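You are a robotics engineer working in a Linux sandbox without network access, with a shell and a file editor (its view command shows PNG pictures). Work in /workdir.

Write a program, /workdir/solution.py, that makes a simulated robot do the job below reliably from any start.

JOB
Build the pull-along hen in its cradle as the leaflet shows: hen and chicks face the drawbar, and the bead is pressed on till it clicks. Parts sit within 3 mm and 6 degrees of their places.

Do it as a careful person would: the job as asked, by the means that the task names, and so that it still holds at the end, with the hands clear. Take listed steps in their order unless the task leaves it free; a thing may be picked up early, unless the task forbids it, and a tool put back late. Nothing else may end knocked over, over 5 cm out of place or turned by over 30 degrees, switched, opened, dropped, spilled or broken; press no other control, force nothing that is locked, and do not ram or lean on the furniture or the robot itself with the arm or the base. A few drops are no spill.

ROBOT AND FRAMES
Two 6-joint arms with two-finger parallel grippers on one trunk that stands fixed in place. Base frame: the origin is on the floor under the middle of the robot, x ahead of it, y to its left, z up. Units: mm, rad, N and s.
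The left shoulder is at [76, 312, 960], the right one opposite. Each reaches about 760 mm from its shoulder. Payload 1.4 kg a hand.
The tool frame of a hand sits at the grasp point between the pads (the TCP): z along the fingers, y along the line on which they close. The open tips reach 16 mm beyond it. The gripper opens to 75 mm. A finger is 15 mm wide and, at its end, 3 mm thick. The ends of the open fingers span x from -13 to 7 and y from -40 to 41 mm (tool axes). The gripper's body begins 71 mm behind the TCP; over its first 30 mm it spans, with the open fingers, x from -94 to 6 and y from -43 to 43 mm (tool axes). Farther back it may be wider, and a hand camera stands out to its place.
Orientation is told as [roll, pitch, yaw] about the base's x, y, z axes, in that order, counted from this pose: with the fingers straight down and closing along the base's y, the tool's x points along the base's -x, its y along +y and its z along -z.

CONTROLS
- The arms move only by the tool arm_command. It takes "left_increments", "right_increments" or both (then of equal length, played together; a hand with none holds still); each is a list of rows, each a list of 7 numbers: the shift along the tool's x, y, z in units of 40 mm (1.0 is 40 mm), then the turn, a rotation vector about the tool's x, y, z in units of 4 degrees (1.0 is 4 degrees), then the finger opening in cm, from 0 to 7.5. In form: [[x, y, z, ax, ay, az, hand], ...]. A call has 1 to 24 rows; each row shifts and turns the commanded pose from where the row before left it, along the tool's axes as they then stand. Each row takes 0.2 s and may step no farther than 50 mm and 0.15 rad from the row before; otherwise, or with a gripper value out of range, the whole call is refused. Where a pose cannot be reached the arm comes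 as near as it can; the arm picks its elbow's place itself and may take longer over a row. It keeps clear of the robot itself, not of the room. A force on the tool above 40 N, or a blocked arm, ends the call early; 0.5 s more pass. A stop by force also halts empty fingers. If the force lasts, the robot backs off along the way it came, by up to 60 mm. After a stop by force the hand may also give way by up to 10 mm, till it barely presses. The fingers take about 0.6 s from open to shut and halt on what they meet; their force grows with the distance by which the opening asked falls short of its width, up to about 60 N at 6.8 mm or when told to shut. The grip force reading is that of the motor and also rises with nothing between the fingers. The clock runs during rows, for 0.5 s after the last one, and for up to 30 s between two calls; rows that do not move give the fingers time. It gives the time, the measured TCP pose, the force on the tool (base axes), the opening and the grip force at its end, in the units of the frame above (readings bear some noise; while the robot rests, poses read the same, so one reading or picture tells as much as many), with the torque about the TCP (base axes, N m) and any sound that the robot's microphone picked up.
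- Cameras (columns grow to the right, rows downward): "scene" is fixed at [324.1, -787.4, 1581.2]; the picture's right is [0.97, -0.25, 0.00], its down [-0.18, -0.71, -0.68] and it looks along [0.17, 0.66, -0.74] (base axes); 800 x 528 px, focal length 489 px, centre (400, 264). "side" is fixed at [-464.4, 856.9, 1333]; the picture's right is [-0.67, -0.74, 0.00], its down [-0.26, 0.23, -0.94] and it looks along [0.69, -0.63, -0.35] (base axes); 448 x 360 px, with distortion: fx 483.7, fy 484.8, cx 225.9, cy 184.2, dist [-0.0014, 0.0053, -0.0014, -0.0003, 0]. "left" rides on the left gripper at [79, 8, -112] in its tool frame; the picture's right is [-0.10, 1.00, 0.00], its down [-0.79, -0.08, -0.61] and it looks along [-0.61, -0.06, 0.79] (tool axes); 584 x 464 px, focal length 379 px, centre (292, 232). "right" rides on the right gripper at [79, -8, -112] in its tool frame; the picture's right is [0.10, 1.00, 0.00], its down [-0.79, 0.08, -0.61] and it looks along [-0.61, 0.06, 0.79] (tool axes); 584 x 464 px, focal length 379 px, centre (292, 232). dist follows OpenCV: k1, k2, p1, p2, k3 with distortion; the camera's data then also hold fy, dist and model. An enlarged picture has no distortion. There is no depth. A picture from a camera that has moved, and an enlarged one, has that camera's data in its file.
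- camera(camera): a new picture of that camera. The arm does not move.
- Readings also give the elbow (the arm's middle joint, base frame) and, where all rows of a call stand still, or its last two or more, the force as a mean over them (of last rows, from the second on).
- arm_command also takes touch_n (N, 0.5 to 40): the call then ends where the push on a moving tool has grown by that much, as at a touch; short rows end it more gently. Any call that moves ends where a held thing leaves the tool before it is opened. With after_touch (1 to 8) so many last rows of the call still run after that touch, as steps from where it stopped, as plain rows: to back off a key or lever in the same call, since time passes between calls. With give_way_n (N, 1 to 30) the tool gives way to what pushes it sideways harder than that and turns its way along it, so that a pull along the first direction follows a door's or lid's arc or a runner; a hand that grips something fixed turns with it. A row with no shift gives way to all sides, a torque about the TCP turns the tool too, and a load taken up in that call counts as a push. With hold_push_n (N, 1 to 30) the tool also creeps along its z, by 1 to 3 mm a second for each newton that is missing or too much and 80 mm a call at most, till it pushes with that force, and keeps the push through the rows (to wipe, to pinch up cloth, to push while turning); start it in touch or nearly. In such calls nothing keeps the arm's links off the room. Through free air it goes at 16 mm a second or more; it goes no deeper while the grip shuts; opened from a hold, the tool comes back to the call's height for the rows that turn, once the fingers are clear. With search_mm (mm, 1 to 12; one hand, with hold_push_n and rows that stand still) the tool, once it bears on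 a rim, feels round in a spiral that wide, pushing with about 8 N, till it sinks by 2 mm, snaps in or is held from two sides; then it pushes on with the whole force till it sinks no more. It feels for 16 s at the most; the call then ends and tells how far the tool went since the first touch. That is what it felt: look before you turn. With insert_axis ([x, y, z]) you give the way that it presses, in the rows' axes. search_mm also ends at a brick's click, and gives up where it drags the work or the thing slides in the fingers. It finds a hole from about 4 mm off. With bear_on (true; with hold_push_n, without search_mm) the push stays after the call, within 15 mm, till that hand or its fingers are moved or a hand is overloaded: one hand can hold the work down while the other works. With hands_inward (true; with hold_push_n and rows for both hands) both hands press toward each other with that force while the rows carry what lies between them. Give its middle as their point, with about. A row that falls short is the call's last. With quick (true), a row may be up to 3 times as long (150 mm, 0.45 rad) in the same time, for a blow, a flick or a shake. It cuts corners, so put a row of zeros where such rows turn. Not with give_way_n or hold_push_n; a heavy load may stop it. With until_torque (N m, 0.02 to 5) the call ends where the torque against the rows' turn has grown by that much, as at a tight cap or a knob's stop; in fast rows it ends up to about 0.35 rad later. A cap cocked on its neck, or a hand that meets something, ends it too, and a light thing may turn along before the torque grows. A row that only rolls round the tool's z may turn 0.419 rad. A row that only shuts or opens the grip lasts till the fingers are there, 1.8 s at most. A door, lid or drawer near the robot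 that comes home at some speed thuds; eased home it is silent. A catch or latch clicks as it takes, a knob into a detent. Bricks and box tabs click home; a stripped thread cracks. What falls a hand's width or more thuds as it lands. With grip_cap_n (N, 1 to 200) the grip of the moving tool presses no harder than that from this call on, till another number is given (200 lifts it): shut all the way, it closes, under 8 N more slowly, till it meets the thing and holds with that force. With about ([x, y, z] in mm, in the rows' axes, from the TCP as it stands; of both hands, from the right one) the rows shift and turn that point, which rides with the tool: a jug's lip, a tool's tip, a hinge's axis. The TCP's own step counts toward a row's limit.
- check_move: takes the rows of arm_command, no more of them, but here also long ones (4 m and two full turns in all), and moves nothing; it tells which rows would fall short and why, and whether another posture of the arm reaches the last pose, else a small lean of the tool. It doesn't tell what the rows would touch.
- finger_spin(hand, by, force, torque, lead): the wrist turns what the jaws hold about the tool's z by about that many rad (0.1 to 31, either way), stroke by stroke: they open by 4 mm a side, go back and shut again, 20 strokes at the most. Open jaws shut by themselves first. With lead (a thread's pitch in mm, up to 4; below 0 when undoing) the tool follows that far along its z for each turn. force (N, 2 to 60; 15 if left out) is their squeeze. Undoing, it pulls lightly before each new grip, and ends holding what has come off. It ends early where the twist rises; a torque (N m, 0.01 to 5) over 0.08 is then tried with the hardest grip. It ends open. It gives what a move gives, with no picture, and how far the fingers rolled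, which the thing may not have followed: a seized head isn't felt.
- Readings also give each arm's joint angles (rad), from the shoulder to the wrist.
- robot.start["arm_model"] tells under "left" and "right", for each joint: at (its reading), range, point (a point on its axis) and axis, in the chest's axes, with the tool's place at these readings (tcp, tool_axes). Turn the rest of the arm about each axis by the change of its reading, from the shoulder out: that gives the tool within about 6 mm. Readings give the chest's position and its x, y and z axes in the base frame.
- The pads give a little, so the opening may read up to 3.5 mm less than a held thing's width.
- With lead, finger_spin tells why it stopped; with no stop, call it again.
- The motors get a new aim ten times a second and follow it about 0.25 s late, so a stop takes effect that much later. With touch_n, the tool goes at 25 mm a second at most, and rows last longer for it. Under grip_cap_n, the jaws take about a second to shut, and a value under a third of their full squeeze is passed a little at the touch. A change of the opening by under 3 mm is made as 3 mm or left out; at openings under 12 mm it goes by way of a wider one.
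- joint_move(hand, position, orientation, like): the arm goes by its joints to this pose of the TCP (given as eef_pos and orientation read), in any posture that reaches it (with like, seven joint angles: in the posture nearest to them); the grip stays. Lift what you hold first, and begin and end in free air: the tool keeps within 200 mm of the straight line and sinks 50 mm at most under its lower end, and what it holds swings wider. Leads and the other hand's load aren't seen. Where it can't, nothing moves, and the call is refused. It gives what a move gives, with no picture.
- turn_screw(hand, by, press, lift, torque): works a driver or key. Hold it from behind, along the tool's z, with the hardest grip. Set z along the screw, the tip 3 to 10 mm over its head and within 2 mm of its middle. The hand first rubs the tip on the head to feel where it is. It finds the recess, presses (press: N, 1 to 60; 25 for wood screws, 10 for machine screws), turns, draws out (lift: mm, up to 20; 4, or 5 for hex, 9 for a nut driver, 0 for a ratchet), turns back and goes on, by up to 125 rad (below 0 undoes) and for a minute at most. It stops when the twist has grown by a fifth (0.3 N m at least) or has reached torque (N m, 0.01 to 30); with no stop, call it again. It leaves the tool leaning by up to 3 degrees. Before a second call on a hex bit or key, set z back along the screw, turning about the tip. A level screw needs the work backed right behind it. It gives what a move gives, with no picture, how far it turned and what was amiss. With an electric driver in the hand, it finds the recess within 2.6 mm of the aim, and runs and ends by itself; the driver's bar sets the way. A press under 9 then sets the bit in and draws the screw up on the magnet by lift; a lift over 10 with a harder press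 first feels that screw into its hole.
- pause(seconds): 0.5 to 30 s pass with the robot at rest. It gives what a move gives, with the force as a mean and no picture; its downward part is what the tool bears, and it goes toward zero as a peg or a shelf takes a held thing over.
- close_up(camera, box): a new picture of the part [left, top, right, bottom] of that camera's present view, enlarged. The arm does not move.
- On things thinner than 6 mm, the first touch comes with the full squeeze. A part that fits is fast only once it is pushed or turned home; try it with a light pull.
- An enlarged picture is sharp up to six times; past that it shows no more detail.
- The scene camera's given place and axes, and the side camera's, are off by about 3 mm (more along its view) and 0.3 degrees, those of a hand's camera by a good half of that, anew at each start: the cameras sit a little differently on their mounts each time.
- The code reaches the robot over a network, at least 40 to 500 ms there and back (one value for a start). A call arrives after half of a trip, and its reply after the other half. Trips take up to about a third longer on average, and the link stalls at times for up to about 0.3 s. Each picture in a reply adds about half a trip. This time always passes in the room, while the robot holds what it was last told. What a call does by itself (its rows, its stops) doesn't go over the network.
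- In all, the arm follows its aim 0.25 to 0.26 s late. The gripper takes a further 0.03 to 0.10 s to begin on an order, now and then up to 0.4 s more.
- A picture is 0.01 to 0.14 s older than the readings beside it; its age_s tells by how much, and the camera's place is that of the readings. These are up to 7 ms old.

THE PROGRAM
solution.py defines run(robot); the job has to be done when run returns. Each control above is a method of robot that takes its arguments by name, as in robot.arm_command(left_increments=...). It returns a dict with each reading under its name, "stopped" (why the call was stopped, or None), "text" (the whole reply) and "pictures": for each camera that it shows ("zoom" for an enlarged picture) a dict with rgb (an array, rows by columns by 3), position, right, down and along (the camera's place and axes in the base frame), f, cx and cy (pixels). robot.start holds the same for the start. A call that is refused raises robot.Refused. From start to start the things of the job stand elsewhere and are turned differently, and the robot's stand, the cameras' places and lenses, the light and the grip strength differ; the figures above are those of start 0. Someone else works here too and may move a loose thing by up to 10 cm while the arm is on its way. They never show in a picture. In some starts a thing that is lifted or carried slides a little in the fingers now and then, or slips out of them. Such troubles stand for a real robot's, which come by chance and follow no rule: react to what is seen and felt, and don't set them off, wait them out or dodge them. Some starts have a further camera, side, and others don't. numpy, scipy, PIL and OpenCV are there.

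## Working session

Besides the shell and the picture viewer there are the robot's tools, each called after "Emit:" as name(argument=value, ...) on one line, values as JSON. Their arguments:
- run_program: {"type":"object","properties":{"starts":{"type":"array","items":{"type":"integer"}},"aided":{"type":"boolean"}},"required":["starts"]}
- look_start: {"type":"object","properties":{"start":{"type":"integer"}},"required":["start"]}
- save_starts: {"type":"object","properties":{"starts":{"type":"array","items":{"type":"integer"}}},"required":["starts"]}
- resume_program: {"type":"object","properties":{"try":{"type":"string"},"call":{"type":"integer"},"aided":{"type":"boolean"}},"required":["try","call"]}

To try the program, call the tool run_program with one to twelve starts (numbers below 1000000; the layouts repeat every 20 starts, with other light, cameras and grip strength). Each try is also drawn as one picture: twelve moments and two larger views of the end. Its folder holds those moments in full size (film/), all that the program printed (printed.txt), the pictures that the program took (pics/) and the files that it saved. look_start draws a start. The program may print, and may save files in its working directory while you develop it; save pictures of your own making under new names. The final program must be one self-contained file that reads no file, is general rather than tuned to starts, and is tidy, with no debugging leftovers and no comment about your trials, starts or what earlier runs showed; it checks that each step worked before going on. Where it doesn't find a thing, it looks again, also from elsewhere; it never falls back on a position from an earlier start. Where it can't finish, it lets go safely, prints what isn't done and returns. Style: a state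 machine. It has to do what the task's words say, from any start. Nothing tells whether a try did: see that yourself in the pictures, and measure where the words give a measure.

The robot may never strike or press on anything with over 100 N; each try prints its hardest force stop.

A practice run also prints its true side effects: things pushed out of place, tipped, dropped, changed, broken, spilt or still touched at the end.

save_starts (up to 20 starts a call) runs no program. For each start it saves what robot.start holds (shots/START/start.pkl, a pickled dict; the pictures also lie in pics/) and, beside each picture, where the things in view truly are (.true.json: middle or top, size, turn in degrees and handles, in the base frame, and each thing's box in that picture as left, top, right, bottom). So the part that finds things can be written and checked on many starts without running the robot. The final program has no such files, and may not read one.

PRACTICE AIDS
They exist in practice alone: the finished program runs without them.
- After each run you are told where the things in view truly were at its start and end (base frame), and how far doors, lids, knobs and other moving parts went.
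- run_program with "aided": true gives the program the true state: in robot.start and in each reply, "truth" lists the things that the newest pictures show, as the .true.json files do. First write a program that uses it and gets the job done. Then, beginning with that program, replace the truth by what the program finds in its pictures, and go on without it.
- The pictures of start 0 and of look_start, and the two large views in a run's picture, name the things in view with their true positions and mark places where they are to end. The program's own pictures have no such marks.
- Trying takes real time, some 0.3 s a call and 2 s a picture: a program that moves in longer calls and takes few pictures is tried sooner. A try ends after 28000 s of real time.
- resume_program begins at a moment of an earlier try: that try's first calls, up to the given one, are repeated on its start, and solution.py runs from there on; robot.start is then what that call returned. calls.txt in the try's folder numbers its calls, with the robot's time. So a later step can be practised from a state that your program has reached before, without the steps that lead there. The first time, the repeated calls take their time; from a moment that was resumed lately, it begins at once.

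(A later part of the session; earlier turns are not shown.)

```bash
cd /workdir && cat src/c_shape.py src/e_vision.py
```

```text
# ---------------------------------------------------------------- shapes

PAINTS = {
    "green": (84, 120, 60), "red": (150, 38, 28), "walnut": (74, 44, 32),
    "beech": (172, 122, 74), "birch": (160, 132, 88), "board": (150, 112, 64),
    "teal": (32, 98, 84), "orange": (172, 78, 22), "blue": (42, 58, 116),
    "yellow": (170, 138, 24), "bead": (52, 88, 118), "cradle": (140, 92, 54),
    "dark": (36, 34, 34),
}
PAINT_NAMES = list(PAINTS)


def inset(outline, by):
    """An outline with every side moved to its left."""
    along = unit(np.roll(outline, -1, 0) - outline)
    left = np.c_[-along[:, 1], along[:, 0]]
    before = np.roll(left, 1, 0)
    return outline + by * (left + before) / np.maximum(1 + (left * before).sum(1), 0.4)[:, None]


def wound(outline, sense):
    p = np.asarray(outline, float)
    area = np.sum(p[:, 0] * np.roll(p[:, 1], -1) - p[:, 1] * np.roll(p[:, 0], -1))
    return p if area * sense > 0 else p[::-1]


def oblong(x, y, width, length):
    return np.array([(-1, -1), (1, -1), (1, 1), (-1, 1)]) * [width / 2, length / 2] + [x, y]


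def circle(x, y, radius, count=20):
    a = np.arange(count) * 2 * np.pi / count
    return np.c_[x + radius * np.cos(a), y + radius * np.sin(a)]


def thinned(points, cell):
    return points[np.unique(np.round(points / cell), axis=0, return_index=True)[1]]


GRAIN = 2.0
UPRIGHT = frame(R=np.column_stack([Y, Z, X]))


class Shape:
    """Painted faces of a thing, in its own frame. Plain faces only hide things."""

    def __init__(self):
        self.points, self.loops, self.paints, self.plain = [], [], [], []

    def _ring(self, outline, height, at):
        first = len(self.points)
        self.points.extend(place(at, np.c_[outline, np.full(len(outline), height)]))
        return np.arange(first, len(self.points))

    def _face(self, loops, paint, plain):
        self.loops.append(loops)
        self.paints.append(PAINT_NAMES.index(paint))
        self.plain.append(plain)

    def _walls(self, rings, paint, plain):
        paints = [paint] * len(rings) if isinstance(paint, str) else paint
        for a, b, colour in zip(rings, rings[1:], paints):
            for i in range(len(a)):
                self._face([np.array([a[i - 1], a[i], b[i], b[i - 1]])], colour, plain)

    def slab(self, paint, outline, low, high, bevel=0.0, holes=(), at=np.eye(4), plain=False):
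        """An outline drawn out along z; holes are (outline, chamfer) pairs."""
        ends = []
        for edge, cut in [(wound(outline, 1), bevel)] + [(wound(h, -1), c) for h, c in holes]:
            levels = [(edge, low), (edge, high)]
            if cut:
                small = inset(edge, cut)
                levels = [(small, low), (edge, low + cut), (edge, high - cut), (small, high)]
            rings = [self._ring(o, z, at) for o, z in levels]
            self._walls(rings, paint, plain)
            ends.append((rings[0][::-1], rings[-1]))
        for loops in zip(*ends):
            self._face(list(loops), paint, plain)
        return self

    def loft(self, paint, sections, at=np.eye(4), plain=False, tube=False):
        """Outlines at rising heights, joined; a tube's last one joins its first."""
        rings = [self._ring(o, z, at) for o, z in sections]
        self._walls(rings + rings[:1] if tube else rings, paint, plain)
        if not tube:
            ends = (paint, paint) if isinstance(paint, str) else (paint[0], paint[-1])
            self._face([rings[0][::-1]], ends[0], plain)
            self._face([rings[-1]], ends[1], plain)
        return self

    def turned(self, paint, profile, count=20, **how):
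        return self.loft(paint, [(circle(0, 0, r, count), z) for r, z in profile], **how)

    def done(self):
        self.points = np.array(self.points)
        self.paints, self.plain = np.array(self.paints), np.array(self.plain)
        rims = [self.points[loops[0]] for loops in self.loops]
        self.anchors = np.array([p.mean(0) for p in rims])
        self.normals = unit([np.cross(p - c, np.roll(p, -1, 0) - c).sum(0) + 1e-12
                             for p, c in zip(rims, self.anchors)])
        owner = {(a, b): face for face, loops in enumerate(self.loops)
                 for loop in loops for a, b in zip(loop, np.roll(loop, -1))}
        edges = np.array([(a, b, face, owner[b, a]) for (a, b), face in owner.items() if a < b])
        self.edges, self.edge_faces = edges[:, :2], edges[:, 2:]
        self.sharp = (self.normals[edges[:, 2]] * self.normals[edges[:, 3]]).sum(1) < 0.85
        self.middle = (self.points.min(0) + self.points.max(0)) / 2
        self.radius = np.linalg.norm(self.points - self.middle, axis=1).max()
        return self

    @cached_property
    def cloud(self):
        """Points all over the surface, about GRAIN apart."""
        found = [np.linspace(a, b, int(np.linalg.norm(b - a) / GRAIN * 1.3) + 2)
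                 for a, b in self.points[self.edges]]
        for loops, anchor, normal in zip(self.loops, self.anchors, self.normals):
            side = self.points[loops[0][1]] - self.points[loops[0][0]]
            face = frame(anchor, tool_axes(normal, side))
            flat = [place(inv(face), self.points[loop])[:, :2] / GRAIN for loop in loops]
            low = flat[0].min(0)
            mask = np.zeros(np.ceil(flat[0].max(0) - low).astype(int)[::-1] * 4 + 1, np.uint8)
            cv2.fillPoly(mask, [np.round((p - low) * 4).astype(np.int32) for p in flat], 1)
            v, u = np.nonzero(mask[2::4, 2::4])
            found.append(place(face, np.c_[u + 0.5 + low[0], v + 0.5 + low[1], 0 * u] * GRAIN))
        return thinned(np.concatenate(found), 0.6 * GRAIN)

    @cached_property
    def sparse(self):
        return thinned(self.cloud, 3 * GRAIN)


# ---------------------------------------------------------------- seeing

NEAR = 12.0
OPPONENT = np.array([[0.45, 0.65, 0.35], [1.0, -1.0, 0.0], [0.4, 0.4, -0.8]], np.float32)


def hues(rgb):
    """Colour without brightness."""
    v = np.asarray(rgb, np.float32) + 8
    v = v / v.sum(-1, keepdims=True)
    return np.stack([v[..., 0] - v[..., 1], (v[..., 0] + v[..., 1] - 2 * v[..., 2]) * 0.58], -1)


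PAINT_HUES = hues(list(PAINTS.values()))


def likeness(colour, paint):
    """How well hues match paints, 0 to 1; strength of colour counts less than its kind."""
    aim = PAINT_HUES[paint]
    strength = np.linalg.norm(aim, axis=-1) + 1e-6
    along = (colour * aim).sum(-1) / strength - strength
    across = (colour[..., 0] * aim[..., 1] - colour[..., 1] * aim[..., 0]) / strength
    return np.exp(-0.5 * ((along / (0.035 + 0.3 * strength)) ** 2
                          + (across / (0.028 + 0.12 * strength)) ** 2))


class View:
    """A picture, with the camera's place in whatever frame the things are given in."""

    def __init__(self, picture, pose=None, balance=(1, 1, 1)):
        self.rgb = picture["rgb"].astype(np.float32) * np.asarray(balance, np.float32)
        self.height, self.width = self.rgb.shape[:2]
        self.f = picture["f"]
        self.centre = np.array([picture["cx"], picture["cy"]]) - 0.5
        self.pose = camera_pose(picture) if pose is None else pose

    def pixels(self, points):
        """Pixels of points in the camera's frame."""
        return self.centre + self.f * points[..., :2] / np.maximum(points[..., 2:], 1e-3)

    def project(self, points):
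        return self.pixels(place(inv(self.pose), points))

    def on_level(self, pixels, height):
        rays = np.c_[(pixels - self.centre) / self.f, np.ones(len(pixels))] @ self.pose[:3, :3].T
        eye = self.pose[:3, 3]
        return eye + rays * ((height - eye[2]) / np.minimum(rays[:, 2], -1e-6))[:, None]

    def inside(self, pixels, margin=3):
        return np.all((pixels >= margin) & (pixels < [self.width - margin, self.height - margin]), -1)

    def sample(self, pixels):
        flat = pixels.reshape(len(pixels), -1, 2).astype(np.float32)
        got = cv2.remap(self.rgb, flat, None, cv2.INTER_LINEAR, borderMode=cv2.BORDER_REPLICATE)
        return got.reshape(pixels.shape[:-1] + (3,))


def camera_pose(picture):
    u, _, vt = np.linalg.svd(np.column_stack([picture[k] for k in ("right", "down", "along")]))
    return frame(picture["position"], u @ vt)


def in_front(loop):
    """The part of a polygon that lies before the camera."""
    kept = []
    for a, b in zip(loop, np.roll(loop, -1, 0)):
        if a[2] >= NEAR:
            kept.append(a)
        if (a[2] >= NEAR) != (b[2] >= NEAR):
            kept.append(a + (b - a) * (NEAR - a[2]) / (b[2] - a[2]))
    return np.array(kept).reshape(-1, 3)


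class Drawing:
    """What a view should show of some bodies, each a (shape, pose) pair."""

    def __init__(self, view, bodies, chosen=None, backdrop=None):
        self.view, self.bodies = view, bodies
        if backdrop is None:
            self.nearness = np.zeros((view.height, view.width), np.float32)
            self.face = np.zeros((view.height, view.width), np.int32)
            self.planes, self.owners, self.paints = [np.array([[0, 0, -1, -1e9]])], [[-1]], [[-1]]
        else:
            self.nearness, self.face = backdrop.nearness.copy(), backdrop.face.copy()
            self.planes, self.owners, self.paints = [backdrop.planes], [backdrop.owners], [backdrop.paints]
        self.across = ((np.arange(view.width) - view.centre[0]) / view.f).astype(np.float32)
        self.down = ((np.arange(view.height) - view.centre[1]) / view.f).astype(np.float32)
        for number in range(len(bodies)) if chosen is None else chosen:
            self._draw(number, bodies[number][0], inv(view.pose) @ bodies[number][1])
        self.planes, self.owners, self.paints = map(np.concatenate, (self.planes, self.owners, self.paints))

    def _draw(self, number, shape, T):
        view = self.view
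        points = place(T, shape.points)
        pixels = view.pixels(points)
        whole = points[:, 2].min() >= NEAR
        if points[:, 2].max() < NEAR or (whole and (
                np.any(pixels.max(0) < 0) or np.any(pixels.min(0) > [view.width, view.height]))):
            return
        normals = shape.normals @ T[:3, :3].T
        reach = (normals * place(T, shape.anchors)).sum(1)
        first = sum(len(planes) for planes in self.planes)
        self.planes.append(np.c_[normals, reach])
        self.owners.append(np.full(len(reach), number))
        self.paints.append(shape.paints)
        fixed = np.round(np.clip(pixels, -1e6, 1e6) * 16).astype(np.int32)
        for face in np.nonzero(reach < -1e-6)[0]:
            loops = shape.loops[face]
            if whole or points[loops[0], 2].min() >= NEAR:
                polygons = [fixed[loop] for loop in loops]
            else:
                polygons = [np.round(view.pixels(in_front(points[loop])) * 16).astype(np.int32)
                            for loop in loops]
                polygons = [p for p in polygons if len(p)]
                if not polygons:
                    continue
            u, v, w, h = cv2.boundingRect(polygons[0])
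            u0, v0 = max(u >> 4, 0), max(v >> 4, 0)
            u1, v1 = min(((u + w) >> 4) + 2, view.width), min(((v + h) >> 4) + 2, view.height)
            if u0 >= u1 or v0 >= v1:
                continue
            mask = np.zeros((v1 - v0, u1 - u0), np.uint8)
            corner = np.array([u0 << 4, v0 << 4], np.int32)
            cv2.fillPoly(mask, [p - corner for p in polygons], 1, shift=4)
            a, b, c = (normals[face] / reach[face]).tolist()
            near = a * self.across[u0:u1] + (b * self.down[v0:v1, None] + c)
            np.minimum(near, 1 / max(points[loops[0], 2].min(), NEAR), out=near)
            box = np.s_[v0:v1, u0:u1]
            wins = (near > self.nearness[box]) & mask.view(bool)
            self.nearness[box][wins] = near[wins]
            self.face[box][wins] = first + face

    def at(self, pixels):
        """The face that lies in front at each pixel."""
        u, v = np.moveaxis(np.round(np.clip(pixels, -1, 1e5)).astype(int), -1, 0)
        return self.face[np.clip(v, 0, self.view.height - 1), np.clip(u, 0, self.view.width - 1)]

    def edges(self, number, spacing=5.0, most=700):
        """Points along the edges of one body that should be seen, as a dict of arrays."""
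        view = self.view
        shape, pose = self.bodies[number]
        T = inv(view.pose) @ pose
        points = place(T, shape.points)
        facing = ((shape.normals @ T[:3, :3].T) * place(T, shape.anchors)).sum(1) < 0
        first, second = facing[shape.edge_faces].T
        chosen = np.nonzero(((first != second) | (first & second & shape.sharp))
                            & ~shape.plain[shape.edge_faces[:, 0]])[0]
        ends = points[shape.edges[chosen]]
        length = np.linalg.norm(ends[:, 1] - ends[:, 0], axis=1)
        seen = np.linalg.norm(np.diff(view.pixels(ends), axis=1)[:, 0], axis=1)
        seen = np.minimum(seen, length * view.f / 40)
        count = np.where(seen < 2.0, 0, np.maximum(1, np.round(seen / spacing))).astype(int)
        edge = np.repeat(chosen, count)
        share = np.concatenate([(np.arange(n) + 0.5) / n for n in count if n] + [np.zeros(0)])
        a, b = points[shape.edges[edge, 0]], points[shape.edges[edge, 1]]
        p = a + (b - a) * share[:, None]
        pixel = view.pixels(p)
        tangent = unit(view.pixels(p + 1e-3 * (b - a)) - pixel + 1e-12)
        flipped = ~first[edge]
        normal = np.c_[-tangent[:, 1], tangent[:, 0]] * np.where(flipped, -1, 1)[:, None]
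        paint = shape.paints[shape.edge_faces[edge, flipped.astype(int)]]
        outline = first[edge] != second[edge]
        inner, outer = pixel - 2.0 * normal, pixel + 2.0 * normal
        beyond = self.paints[self.at(outer)]
        good = (p[:, 2] > 2 * NEAR) & view.inside(pixel) & (self.owners[self.at(inner)] == number)
        for side in (-4.5, -1.5, 1.5, 4.5):
            probe = pixel + side * normal
            plane = self.planes[self.at(probe)]
            clear = (plane[:, :3] * p).sum(1) - plane[:, 3] > -0.15 - (abs(side) + 1) * p[:, 2] / view.f
            good &= clear | ((abs(side) > 2) & (self.owners[self.at(probe)] == number))
        kept = np.nonzero(good)[0]
        kept = kept[np.linspace(0, len(kept) - 1, min(most, len(kept))).astype(int)]
        found = dict(point=place(inv(T), p), pixel=pixel, normal=normal, paint=paint, depth=p[:, 2],
                     outline=outline & (beyond != paint), edge=edge, share=share)
        return {key: value[kept] for key, value in found.items()}


def edge_scores(view, edges, reach, blur=1.0):
    """For each edge point, how much like that edge the picture is at steps across it."""
    step = 0.5 * blur
    side = int(np.ceil(reach / step)) + 8
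    steps = np.arange(-side, side + 1) * step
    normal = edges["normal"]
    tangent = np.c_[normal[:, 1], -normal[:, 0]]
    line = edges["pixel"][:, None] + steps[None, :, None] * normal[:, None]
    colour = np.mean([view.sample(line + t * blur * tangent[:, None]) for t in (-1.5, 0, 1.5)], 0)
    taps = np.arange(-4, 5, dtype=np.float32)
    kernel = taps * np.exp(-taps ** 2 / (2 * 1.5 ** 2))
    slope = cv2.filter2D(colour @ OPPONENT.T, -1, kernel[None] / np.abs(kernel).sum() * 2)
    strength = np.linalg.norm(slope, axis=2)[:, 8:-8]
    hue = hues(cv2.blur(colour, (3, 1)))
    match = likeness(hue, edges["paint"][:, None])
    inner, outer = match[:, 3:-13], match[:, 13:-3]
    contrast = strength / (colour.mean(2)[:, 8:-8] * 0.08 + 5)
    score = np.tanh(contrast) * (0.08 + inner)
    score *= np.where(edges["outline"][:, None], 0.45 + np.maximum(inner - outer, 0), 0.1 + 0.6 * outer)
    return steps[8:-8], strength, score


def edge_candidates(view, edges, reach, blur=1.0, keep=3):
    """The best few places across each edge point where an edge is seen, and their scores."""
    steps, strength, score = edge_scores(view, edges, reach + blur, blur)
    before, here, after = strength[:, :-2], strength[:, 1:-1], strength[:, 2:]
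    score = score[:, 1:-1] * ((here >= before) & (here > after))
    where = steps[1:-1] + 0.25 * blur * (before - after) / np.minimum(before - 2 * here + after, -1e-6)
    best = np.argsort(-score, 1)[:, :keep]
    return np.take_along_axis(where, best, 1), np.take_along_axis(score, best, 1)


def best_shift(view, edges, reach, stride=2.0, blur=1.5):
    """The shift in the picture that lays an outline best on what is seen."""
    chosen = np.nonzero(edges["outline"])[0]
    chosen = chosen[np.linspace(0, len(chosen) - 1, min(160, len(chosen))).astype(int)]
    steps = np.arange(-int(reach / stride), int(reach / stride) + 1) * stride
    shifts = np.stack(np.meshgrid(steps, steps), -1).reshape(-1, 2)
    shifts = shifts[np.linalg.norm(shifts, axis=1) <= reach]
    at = edges["pixel"][chosen, None] + shifts
    across = max(2.0, stride) * edges["normal"][chosen, None]
    inner, outer = view.sample(at - across), view.sample(at + across)
    paint = edges["paint"][chosen, None]
    contrast = np.linalg.norm((inner - outer) @ OPPONENT.T, axis=2) / (inner.mean(2) * 0.15 + 10)
    within, without = likeness(hues(inner), paint), likeness(hues(outer), paint)
    score = np.tanh(contrast) * (0.08 + within) * (0.45 + np.maximum(within - without, 0))
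    total = score.mean(0) * (1 - 0.2 * (shifts ** 2).sum(1) / reach ** 2)
    return shifts[total.argmax()]


def motion_rows(view, T, edges):
    """How each edge point moves across its edge (px) with a small step of the body's frame T."""
    C = inv(view.pose) @ T
    p = place(C, edges["point"])
    pull = np.c_[edges["normal"], -(edges["normal"] * p[:, :2]).sum(1) / p[:, 2]] * view.f / p[:, 2:]
    pull = pull @ C[:3, :3]
    return np.c_[pull, np.cross(edges["point"], pull)]


def match(where, score, moved, width):
    """Each edge point's miss (px) to its likeliest candidate, and that match's weight."""
    miss = where - moved[:, None]
    merit = score / (1 + (miss / width) ** 2) ** 2
    best = merit.argmax(1)[:, None]
    return np.take_along_axis(miss, best, 1)[:, 0], np.take_along_axis(merit, best, 1)[:, 0]


class Fit:
    """Lays some bodies, which move as one, on the edges seen in a view.

    pivot is a frame that moves with them, and covariance tells how far it may be off along its
    own axes. The result is pose, where the pivot is seen; information and pull are what the
    picture alone says about it; support is the share of the outline that was found.
    """

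    def __init__(self, view, bodies, movers, pivot, covariance):
        self.view, self.bodies, self.movers = view, bodies, list(movers)
        self.prior = np.linalg.inv(covariance)
        self.start = self.pose = pivot
        self.information, self.pull = np.zeros((6, 6)), np.zeros(6)
        self.expected, self.count, self.support = 0, 0, 0.0
        self.backdrop = Drawing(view, bodies, set(range(len(bodies))) - set(self.movers))
        edges = self._edges()
        self.expected = int(edges["outline"].sum())
        if self.expected < 6:
            return
        rows = motion_rows(view, pivot, edges)
        doubt = np.sqrt(np.percentile(((rows @ covariance) * rows).sum(1), 80))
        if doubt > 4:
            self._jump(edges, rows, min(3 * doubt, 90))
        stages = [(12, 1.5, 3.5)] * (1 + (doubt > 12)) + [(6, 1.2, 2.0), (3, 1.0, 0.8)]
        for reach, blur, width in stages:
            if doubt > reach / 6 or reach < 10:
                self._refine(edges if self.pose is pivot else self._edges(), reach, blur, width)

    def _edges(self):
        motion = self.pose @ inv(self.start)
        bodies = [(shape, motion @ T if i in self.movers else T)
                  for i, (shape, T) in enumerate(self.bodies)]
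        drawing = Drawing(self.view, bodies, self.movers, self.backdrop)
        parts = [drawing.edges(i) for i in self.movers]
        for i, edges in zip(self.movers, parts):
            edges["point"] = place(inv(self.pose) @ bodies[i][1], edges["point"])
        return {key: np.concatenate([p[key] for p in parts]) for key in parts[0]}

    def _step(self, information, pull):
        return np.linalg.solve(information + self.prior, pull + self.prior @ offset(self.pose, self.start))

    def _jump(self, edges, rows, reach):
        shift = best_shift(self.view, edges, reach, max(2.0, reach / 18))
        weight = 2.0 / len(rows)
        self.pose = nudged(self.pose, self._step(weight * rows.T @ rows,
                                                 weight * rows.T @ (edges["normal"] @ shift)))

    def _refine(self, edges, reach, blur, width):
        if width > 3:
            edges = {key: value[edges["outline"]] for key, value in edges.items()}
        if edges["outline"].sum() < 4:
            self.count, self.support = 0, 0.0
            return
        where, score = edge_candidates(self.view, edges, reach, blur)
        rows = motion_rows(self.view, self.pose, edges)
        # A whole outline may seem a little too wide or too narrow; that tells nothing of its distance.
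        swell = edges["outline"] * np.hypot(0.3, 0.08 * self.view.f / edges["depth"])
        moved = np.zeros(len(rows))
        for blur_of_match in np.geomspace(0.7 * reach, width, 7):
            miss, merit = match(where, score, moved, blur_of_match)
            weight = 0.5 * merit / (0.5 * blur_of_match + 0.4) ** 2
            seen = miss + moved
            link, size = rows.T @ (weight * swell), 1 + weight @ swell ** 2
            information = rows.T @ (rows * weight[:, None]) - np.outer(link, link) / size
            pull = rows.T @ (weight * seen) - link * (weight @ (swell * seen)) / size
            step = self._step(information, pull)
            moved = rows @ step
            moved += swell * (weight @ (swell * (seen - moved))) / size
        self.information = information
        self.pull = pull + information @ offset(self.start, self.pose)
        self.pose = nudged(self.pose, step)
        hit = match(where, score, moved, 2.0)[1] > 0.12
        self.count = int((hit & edges["outline"]).sum())
        self.support = self.count / edges["outline"].sum()
```

```bash
cd /workdir && cat src/f_belief.py src/g_arm.py src/h_cell.py
```

```text
# ---------------------------------------------------------------- estimating

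class Belief:
    """One Kalman filter over the errors of the arms, the cameras and the things."""

    def __init__(self):
        self.x, self.P = np.zeros(0), np.zeros((0, 0))

    def add(self, sigma):
        self.x = np.r_[self.x, np.zeros(len(sigma))]
        self.P = block_diag(self.P, np.diag(sigma ** 2))
        return np.arange(len(self.x) - len(sigma), len(self.x))

    def fade(self, index, keep, sigma):
        """Keeps a share of what is known of some errors, and adds new doubt."""
        keep = np.ones(len(index)) * keep
        self.x[index] *= keep
        self.P[index] *= keep[:, None]
        self.P[:, index] *= keep
        self.P[index, index] += sigma ** 2

    def restate(self, index, rows):
        """Lets some errors stand for a sum of others from now on."""
        change = np.eye(len(self.x))
        change[index] = rows
        self.P = change @ self.P @ change.T
        self.x[index] = 0

    def learn(self, rows, information, pull, floor):
        """Takes in a measurement of rows @ x that is never better than floor."""
        damping = np.linalg.inv(np.eye(len(rows)) + information * floor ** 2)
        information, pull = damping @ information, damping @ pull
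        across = self.P @ rows.T
        gain = across @ np.linalg.inv(np.eye(len(rows)) + information @ rows @ across)
        self.x += gain @ pull
        self.P -= gain @ information @ across.T
        self.P = (self.P + self.P.T) / 2


class Node:
    """A frame that rides on another, or on the floor, at a roughly known place."""

    def __init__(self, belief, parent, base, sigma):
        self.belief, self.parent, self.base = belief, parent, base
        self.index = belief.add(sigma)

    def put(self, parent, base, sigma):
        self.parent, self.base = parent, base
        self.belief.fade(self.index, 0, sigma)

    def loosen(self, sigma):
        self.belief.fade(self.index, 1, sigma)

    def pass_to(self, parent):
        """Rides on another frame from now on, where it is."""
        pose = self.pose
        self.belief.restate(self.index, relative_rows(self, parent, pose))
        self.parent, self.base = parent, pose if parent is None else inv(parent.pose) @ pose

    @property
    def local(self):
        return nudged(self.base, self.belief.x[self.index])

    @property
    def pose(self):
        return self.local if self.parent is None else self.parent.pose @ self.local

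    def rows(self):
        """How the frame's twist follows the errors."""
        rows = np.zeros((6, len(self.belief.x))) if self.parent is None else self.parent.rows()
        rows[:, self.index] += twists(self.pose)
        return rows


def relative_rows(node, other, at):
    """How a frame on one node moves against another node with the errors, along its own axes."""
    return twists(inv(at)) @ (node.rows() - (0 if other is None else other.rows()))


def doubt_between(node, other, at):
    rows = relative_rows(node, other, at)
    return rows @ node.belief.P @ rows.T


# ---------------------------------------------------------------- moving

ARM_FOOT = np.array([60.0, 300.0, 0.0])
MID_POSTURE = np.array([0.3, 0.7, 1.2, 0.9, 1.57, 0.0])
JOINT_ZERO_SIGMA = np.array([1.0, 1.0, 1.0, 2.5, 2.5, 3.0]) * DEGREE
JOINT_WANDER = np.array([0.04, 0.03, 0.03, 0.05, 0.07, 0.06]) * DEGREE
JOINT_SAG = np.array([0.0, 1.05, 0.5, -0.5, 0.0, 0.0]) * DEGREE
JOINT_PLAY = 0.125 * DEGREE
FOOT_TILT, WRIST_SAG = -1.75 * DEGREE, 0.85 * DEGREE
ROW_UNITS = np.array([40, 40, 40, 4 * DEGREE, 4 * DEGREE, 4 * DEGREE])
WIDE_OPEN = 75.0


class Arm:
    """One arm. Its poses are where the tool truly is: the readings, less the errors learnt so far."""

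    def __init__(self, robot, belief, side):
        self.robot, self.belief, self.side = robot, belief, side
        foot = robot.start["chest position"] + ARM_FOOT * [1, 1 if side == "left" else -1, 1]
        self.chain = Chain(side, np.round(foot))
        self.index = belief.add(np.r_[JOINT_WANDER, JOINT_ZERO_SIGMA, np.full(12, 0.35 * DEGREE),
                                      spread(4, 0.3), spread(1.5, 0.25), spread(1.5, 0.25)])
        self.q, self.play, self.aim = None, 0.0, None
        self.note(robot.start)
        self.opening = self.gap

    def note(self, reply):
        axes = Rotation.from_euler("xyz", reply[self.side + "_orientation"]).as_matrix() @ HAND_DOWN
        self.read = frame(reply[self.side + "_eef_pos"], axes)
        self.gap = reply[self.side + "_finger_gap"]
        q = self.chain.solve(self.read)[0]
        if self.q is not None:
            self.play = np.clip(self.play + q[0] - self.q[0], -JOINT_PLAY, JOINT_PLAY)
            keep = np.exp(-np.abs(q - self.q).max() / 0.15)
            self.belief.fade(self.index[:6], keep, JOINT_WANDER * np.sqrt(1 - keep ** 2))
        self.q = q

    def _model(self, q, play):
        """The true tool frame as seen from the read one, and its twist for each error."""
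        x = self.belief.x[self.index]
        _, axes, read = self.chain.joints(q)
        waves = np.array([np.ones(6), np.ones(6), np.sin(q) - np.sin(MID_POSTURE),
                          np.cos(q) - np.cos(MID_POSTURE)])
        bent = q + JOINT_SAG + (x[:24].reshape(4, 6) * waves).sum(0)
        bent[0] -= play
        bent[4] += WRIST_SAG * (read[1, 2] * -axes[4, 0] + read[0, 2] * axes[4, 1])
        points, axes, T = self.chain.joints(bent)
        screws = np.c_[np.cross(points, axes), axes].T
        mounts = [frame(points[0])] + [frame(points[k], tool_axes(points[k] - points[k - 1], axes[1]))
                                       for k in (2, 4)]
        columns = np.hstack([screws * wave for wave in waves] + [twists(M) for M in mounts])
        twist = columns[:, 24:] @ x[24:] + columns[:, 28] * FOOT_TILT
        true = frame(T[:3, 3] + twist[:3] + np.cross(twist[3:], T[:3, 3]), rot(twist[3:]) @ T[:3, :3])
        return inv(read) @ true, columns

    @property
    def pose(self):
        return self.read @ self._model(self.q, self.play)[0]

    def rows(self):
        rows = np.zeros((6, len(self.belief.x)))
        rows[:, self.index] = self._model(self.q, self.play)[1]
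        return rows

    def pose_at(self, q):
        return self.chain.tool(q) @ self._model(q, 0.0)[0]

    def reading_for(self, T, play=0.0, rounds=3):
        read = T
        for _ in range(rounds):
            read = T @ inv(self._model(self.chain.solve(read)[0], play)[0])
        return read

    def solve(self, T):
        """Joint readings for a true pose, and the room left to the arm's limits."""
        return self.chain.solve(self.reading_for(T, rounds=2))

    def reach(self, tools):
        """The same, more roughly, for many poses at once."""
        x = self.belief.x[self.index]
        foot = frame(self.chain.foot)
        lean = nudged(foot, x[24:30] + [0, 0, 0, 0, FOOT_TILT, 0]) @ inv(foot)
        return self.chain.solve(inv(lean) @ tools, x[6:12] + JOINT_SAG)

    def _send(self, rows, **options):
        reply = self.robot.arm_command(**{self.side + "_increments": rows}, **options)
        self.note(reply)
        self.said = reply["text"]
        return reply["stopped"]

    def drive(self, readings, pace=30.0, pressing=False, **options):
        """Moves through poses given as readings. Returns why it was stopped, if it was.

        While pressing, the next move starts from the pose that was asked for, not the one reached.
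        """
        here, rows = self.read if self.aim is None else self.aim, []
        for goal in readings:
            distance, angle = apart(here, goal)
            count = int(max(1, np.ceil(max(distance / pace, angle / min(8.0, pace / 4)))))
            way = [between(here, goal, k / count) for k in range(count + 1)]
            rows += [[*(offset(a, b) / ROW_UNITS), self.opening / 10] for a, b in zip(way, way[1:])]
            here = goal
        stopped = None
        for first in range(0, len(rows), 24):
            stopped = stopped or self._send(rows[first:first + 24], **options)
        self.aim = here if pressing and not stopped else None
        return stopped

    def go(self, *poses, **how):
        """Moves in straight lines, taking up the play of the first joint where it turns back."""
        readings, play = [], self.play
        heading = self.q[0] - play
        for T in poses:
            wanted = self.solve(T)[0][0]
            if abs(wanted - heading) > 0.35 * JOINT_PLAY:
                play, heading = JOINT_PLAY * np.sign(wanted - heading), wanted
            readings.append(self.reading_for(T, play))
        return self.drive(readings, **how)

    def miss(self, T, point=(0, 0, 0)):
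        """How far a point on the tool is from where it would be at T, and the turn left."""
        pose = self.pose
        return place(pose, point) - place(T, point), apart(pose, T)[1]

    def settle(self, T, point=(0, 0, 0), within=0.6, tries=5, pace=15.0):
        """Goes to a pose, and again as long as friction leaves the tool off it."""
        for _ in range(tries):
            off, angle = self.miss(T, point)
            if np.linalg.norm(off) < within and angle < 1.2 * within:
                return True
            if self.go(T, pace=pace):
                return False
        return np.linalg.norm(self.miss(T, point)[0]) < 3 * within

    def relax(self):
        """Stops pressing."""
        if self.aim is not None:
            self.drive([self.read])

    def spread_to(self, opening):
        self.opening = float(np.clip(opening, 0, WIDE_OPEN))
        self._send([[0, 0, 0, 0, 0, 0, self.opening / 10]], grip_cap_n=200)

    def shut(self, force):
        self.opening = 0.0
        self._send([[0, 0, 0, 0, 0, 0, 0]], grip_cap_n=force)
        self._send([[0, 0, 0, 0, 0, 0, 0]] * 2)


# ---------------------------------------------------------------- the cell

TABLE = 740.0
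PICTURE_FLOOR = spread(0.12, 0.05)


class Thing(Node):
    """A part or a fixture, with its shape."""

    def __init__(self, belief, kind, parent, base, sigma):
        super().__init__(belief, parent, base, sigma)
        self.kind, self.shape = kind, SHAPES[kind]
        self.known, self.seat = True, None


class Camera(Node):
    def __init__(self, belief, name, picture, arm=None):
        if arm is None:
            super().__init__(belief, None, camera_pose(picture), spread([3, 3, 6], 0.3))
        else:
            super().__init__(belief, arm, inv(arm.read) @ camera_pose(picture), spread(2, 0.2))
        self.name, self.balance = name, None
        self.lens = View(picture)

    def view(self, picture):
        if self.balance is None:
            self.balance = white_balance(View(picture, self.pose))
        return View(picture, self.pose, (1, 1, 1) if self.balance is None else self.balance)


def white_balance(view):
    """Gains that make the table grey, or None if too little of it is seen."""
    spots = np.array([(x, y, TABLE) for x in range(350, 760, 10) for y in range(-600, 450, 10)])
    pixels = view.project(spots)
    pixels = pixels[view.inside(pixels)]
    if len(pixels) < 200:
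        return None
    colours = view.sample(pixels[:, None])[:, 0]
    colours = colours[(np.linalg.norm(hues(colours), axis=1) < 0.13)
                      & (colours.mean(1) > 0.6 * np.percentile(colours.mean(1), 80))]
    if len(colours) < 100:
        return None
    grey = np.median(colours, 0)
    return grey.mean() / grey * [1.03, 1.0, 0.97]


class Cell:
    """The robot, the things on the table, and what is known of them."""

    def __init__(self, robot):
        self.robot, self.belief = robot, Belief()
        self.arms = {side: Arm(robot, self.belief, side) for side in ("left", "right")}
        self.cameras = {name: Camera(self.belief, name, picture, self.arms.get(name))
                        for name, picture in robot.start["pictures"].items()}
        self.things = []

    def add(self, kind, parent, base, sigma):
        self.things.append(Thing(self.belief, kind, parent, base, sigma))
        return self.things[-1]

    def other(self, arm):
        return next(other for other in self.arms.values() if other is not arm)

    def riding_on(self, node):
        """A thing and all that it carries."""
        return [node] + [t for child in self.things if child.parent is node for t in self.riding_on(child)]

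    def bodies(self):
        """Everything that can be seen, by its owner."""
        owned = [(thing, thing.shape, thing.pose) for thing in self.things if thing.known]
        for arm in self.arms.values():
            owned += [(arm, shape, pose) for shape, pose in arm_bodies(arm)]
        return [owner for owner, _, _ in owned], [(shape, pose) for _, shape, pose in owned]

    def snap(self, name, around=None):
        """A new picture; enlarged to the given points, if there are any."""
        camera = self.cameras[name]
        if around is None:
            return camera, camera.view(self.robot.camera(camera=name)["pictures"][name])
        lens = camera.lens
        size = np.array([lens.width, lens.height])
        pixels = lens.pixels(place(inv(camera.pose), around))
        half = size / 2 * np.clip(1.15 * (np.ptp(pixels, axis=0) / size).max(), 1 / 6, 1)
        middle = np.clip((pixels.min(0) + pixels.max(0)) / 2, half, size - half)
        box = [int(round(v)) for v in (*(middle - half), *(middle + half))]
        return camera, camera.view(self.robot.close_up(camera=name, box=box)["pictures"]["zoom"])

    def fit(self, shot, node, group=None, slack=spread(0.3, 0.2)):
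        """Looks for a node's things near where they should be."""
        camera, view = shot
        view.pose = camera.pose
        owners, bodies = self.bodies()
        group = [node] if group is None else group
        movers = [i for i, owner in enumerate(owners) if owner in group]
        pivot = node.pose
        return Fit(view, bodies, movers, pivot, 1.5 * doubt_between(node, camera, pivot) + np.diag(slack ** 2))

    def measure(self, shot, node, group=None, support=0.7, count=15):
        """Fits a node's things in a picture and learns from it. Tells whether they were seen."""
        fit = self.fit(shot, node, group)
        if fit.support < support or fit.count < count:
            return False
        rows = relative_rows(node, shot[0], fit.start)
        self.belief.learn(rows, fit.information, fit.pull, PICTURE_FLOOR)
        return True
```

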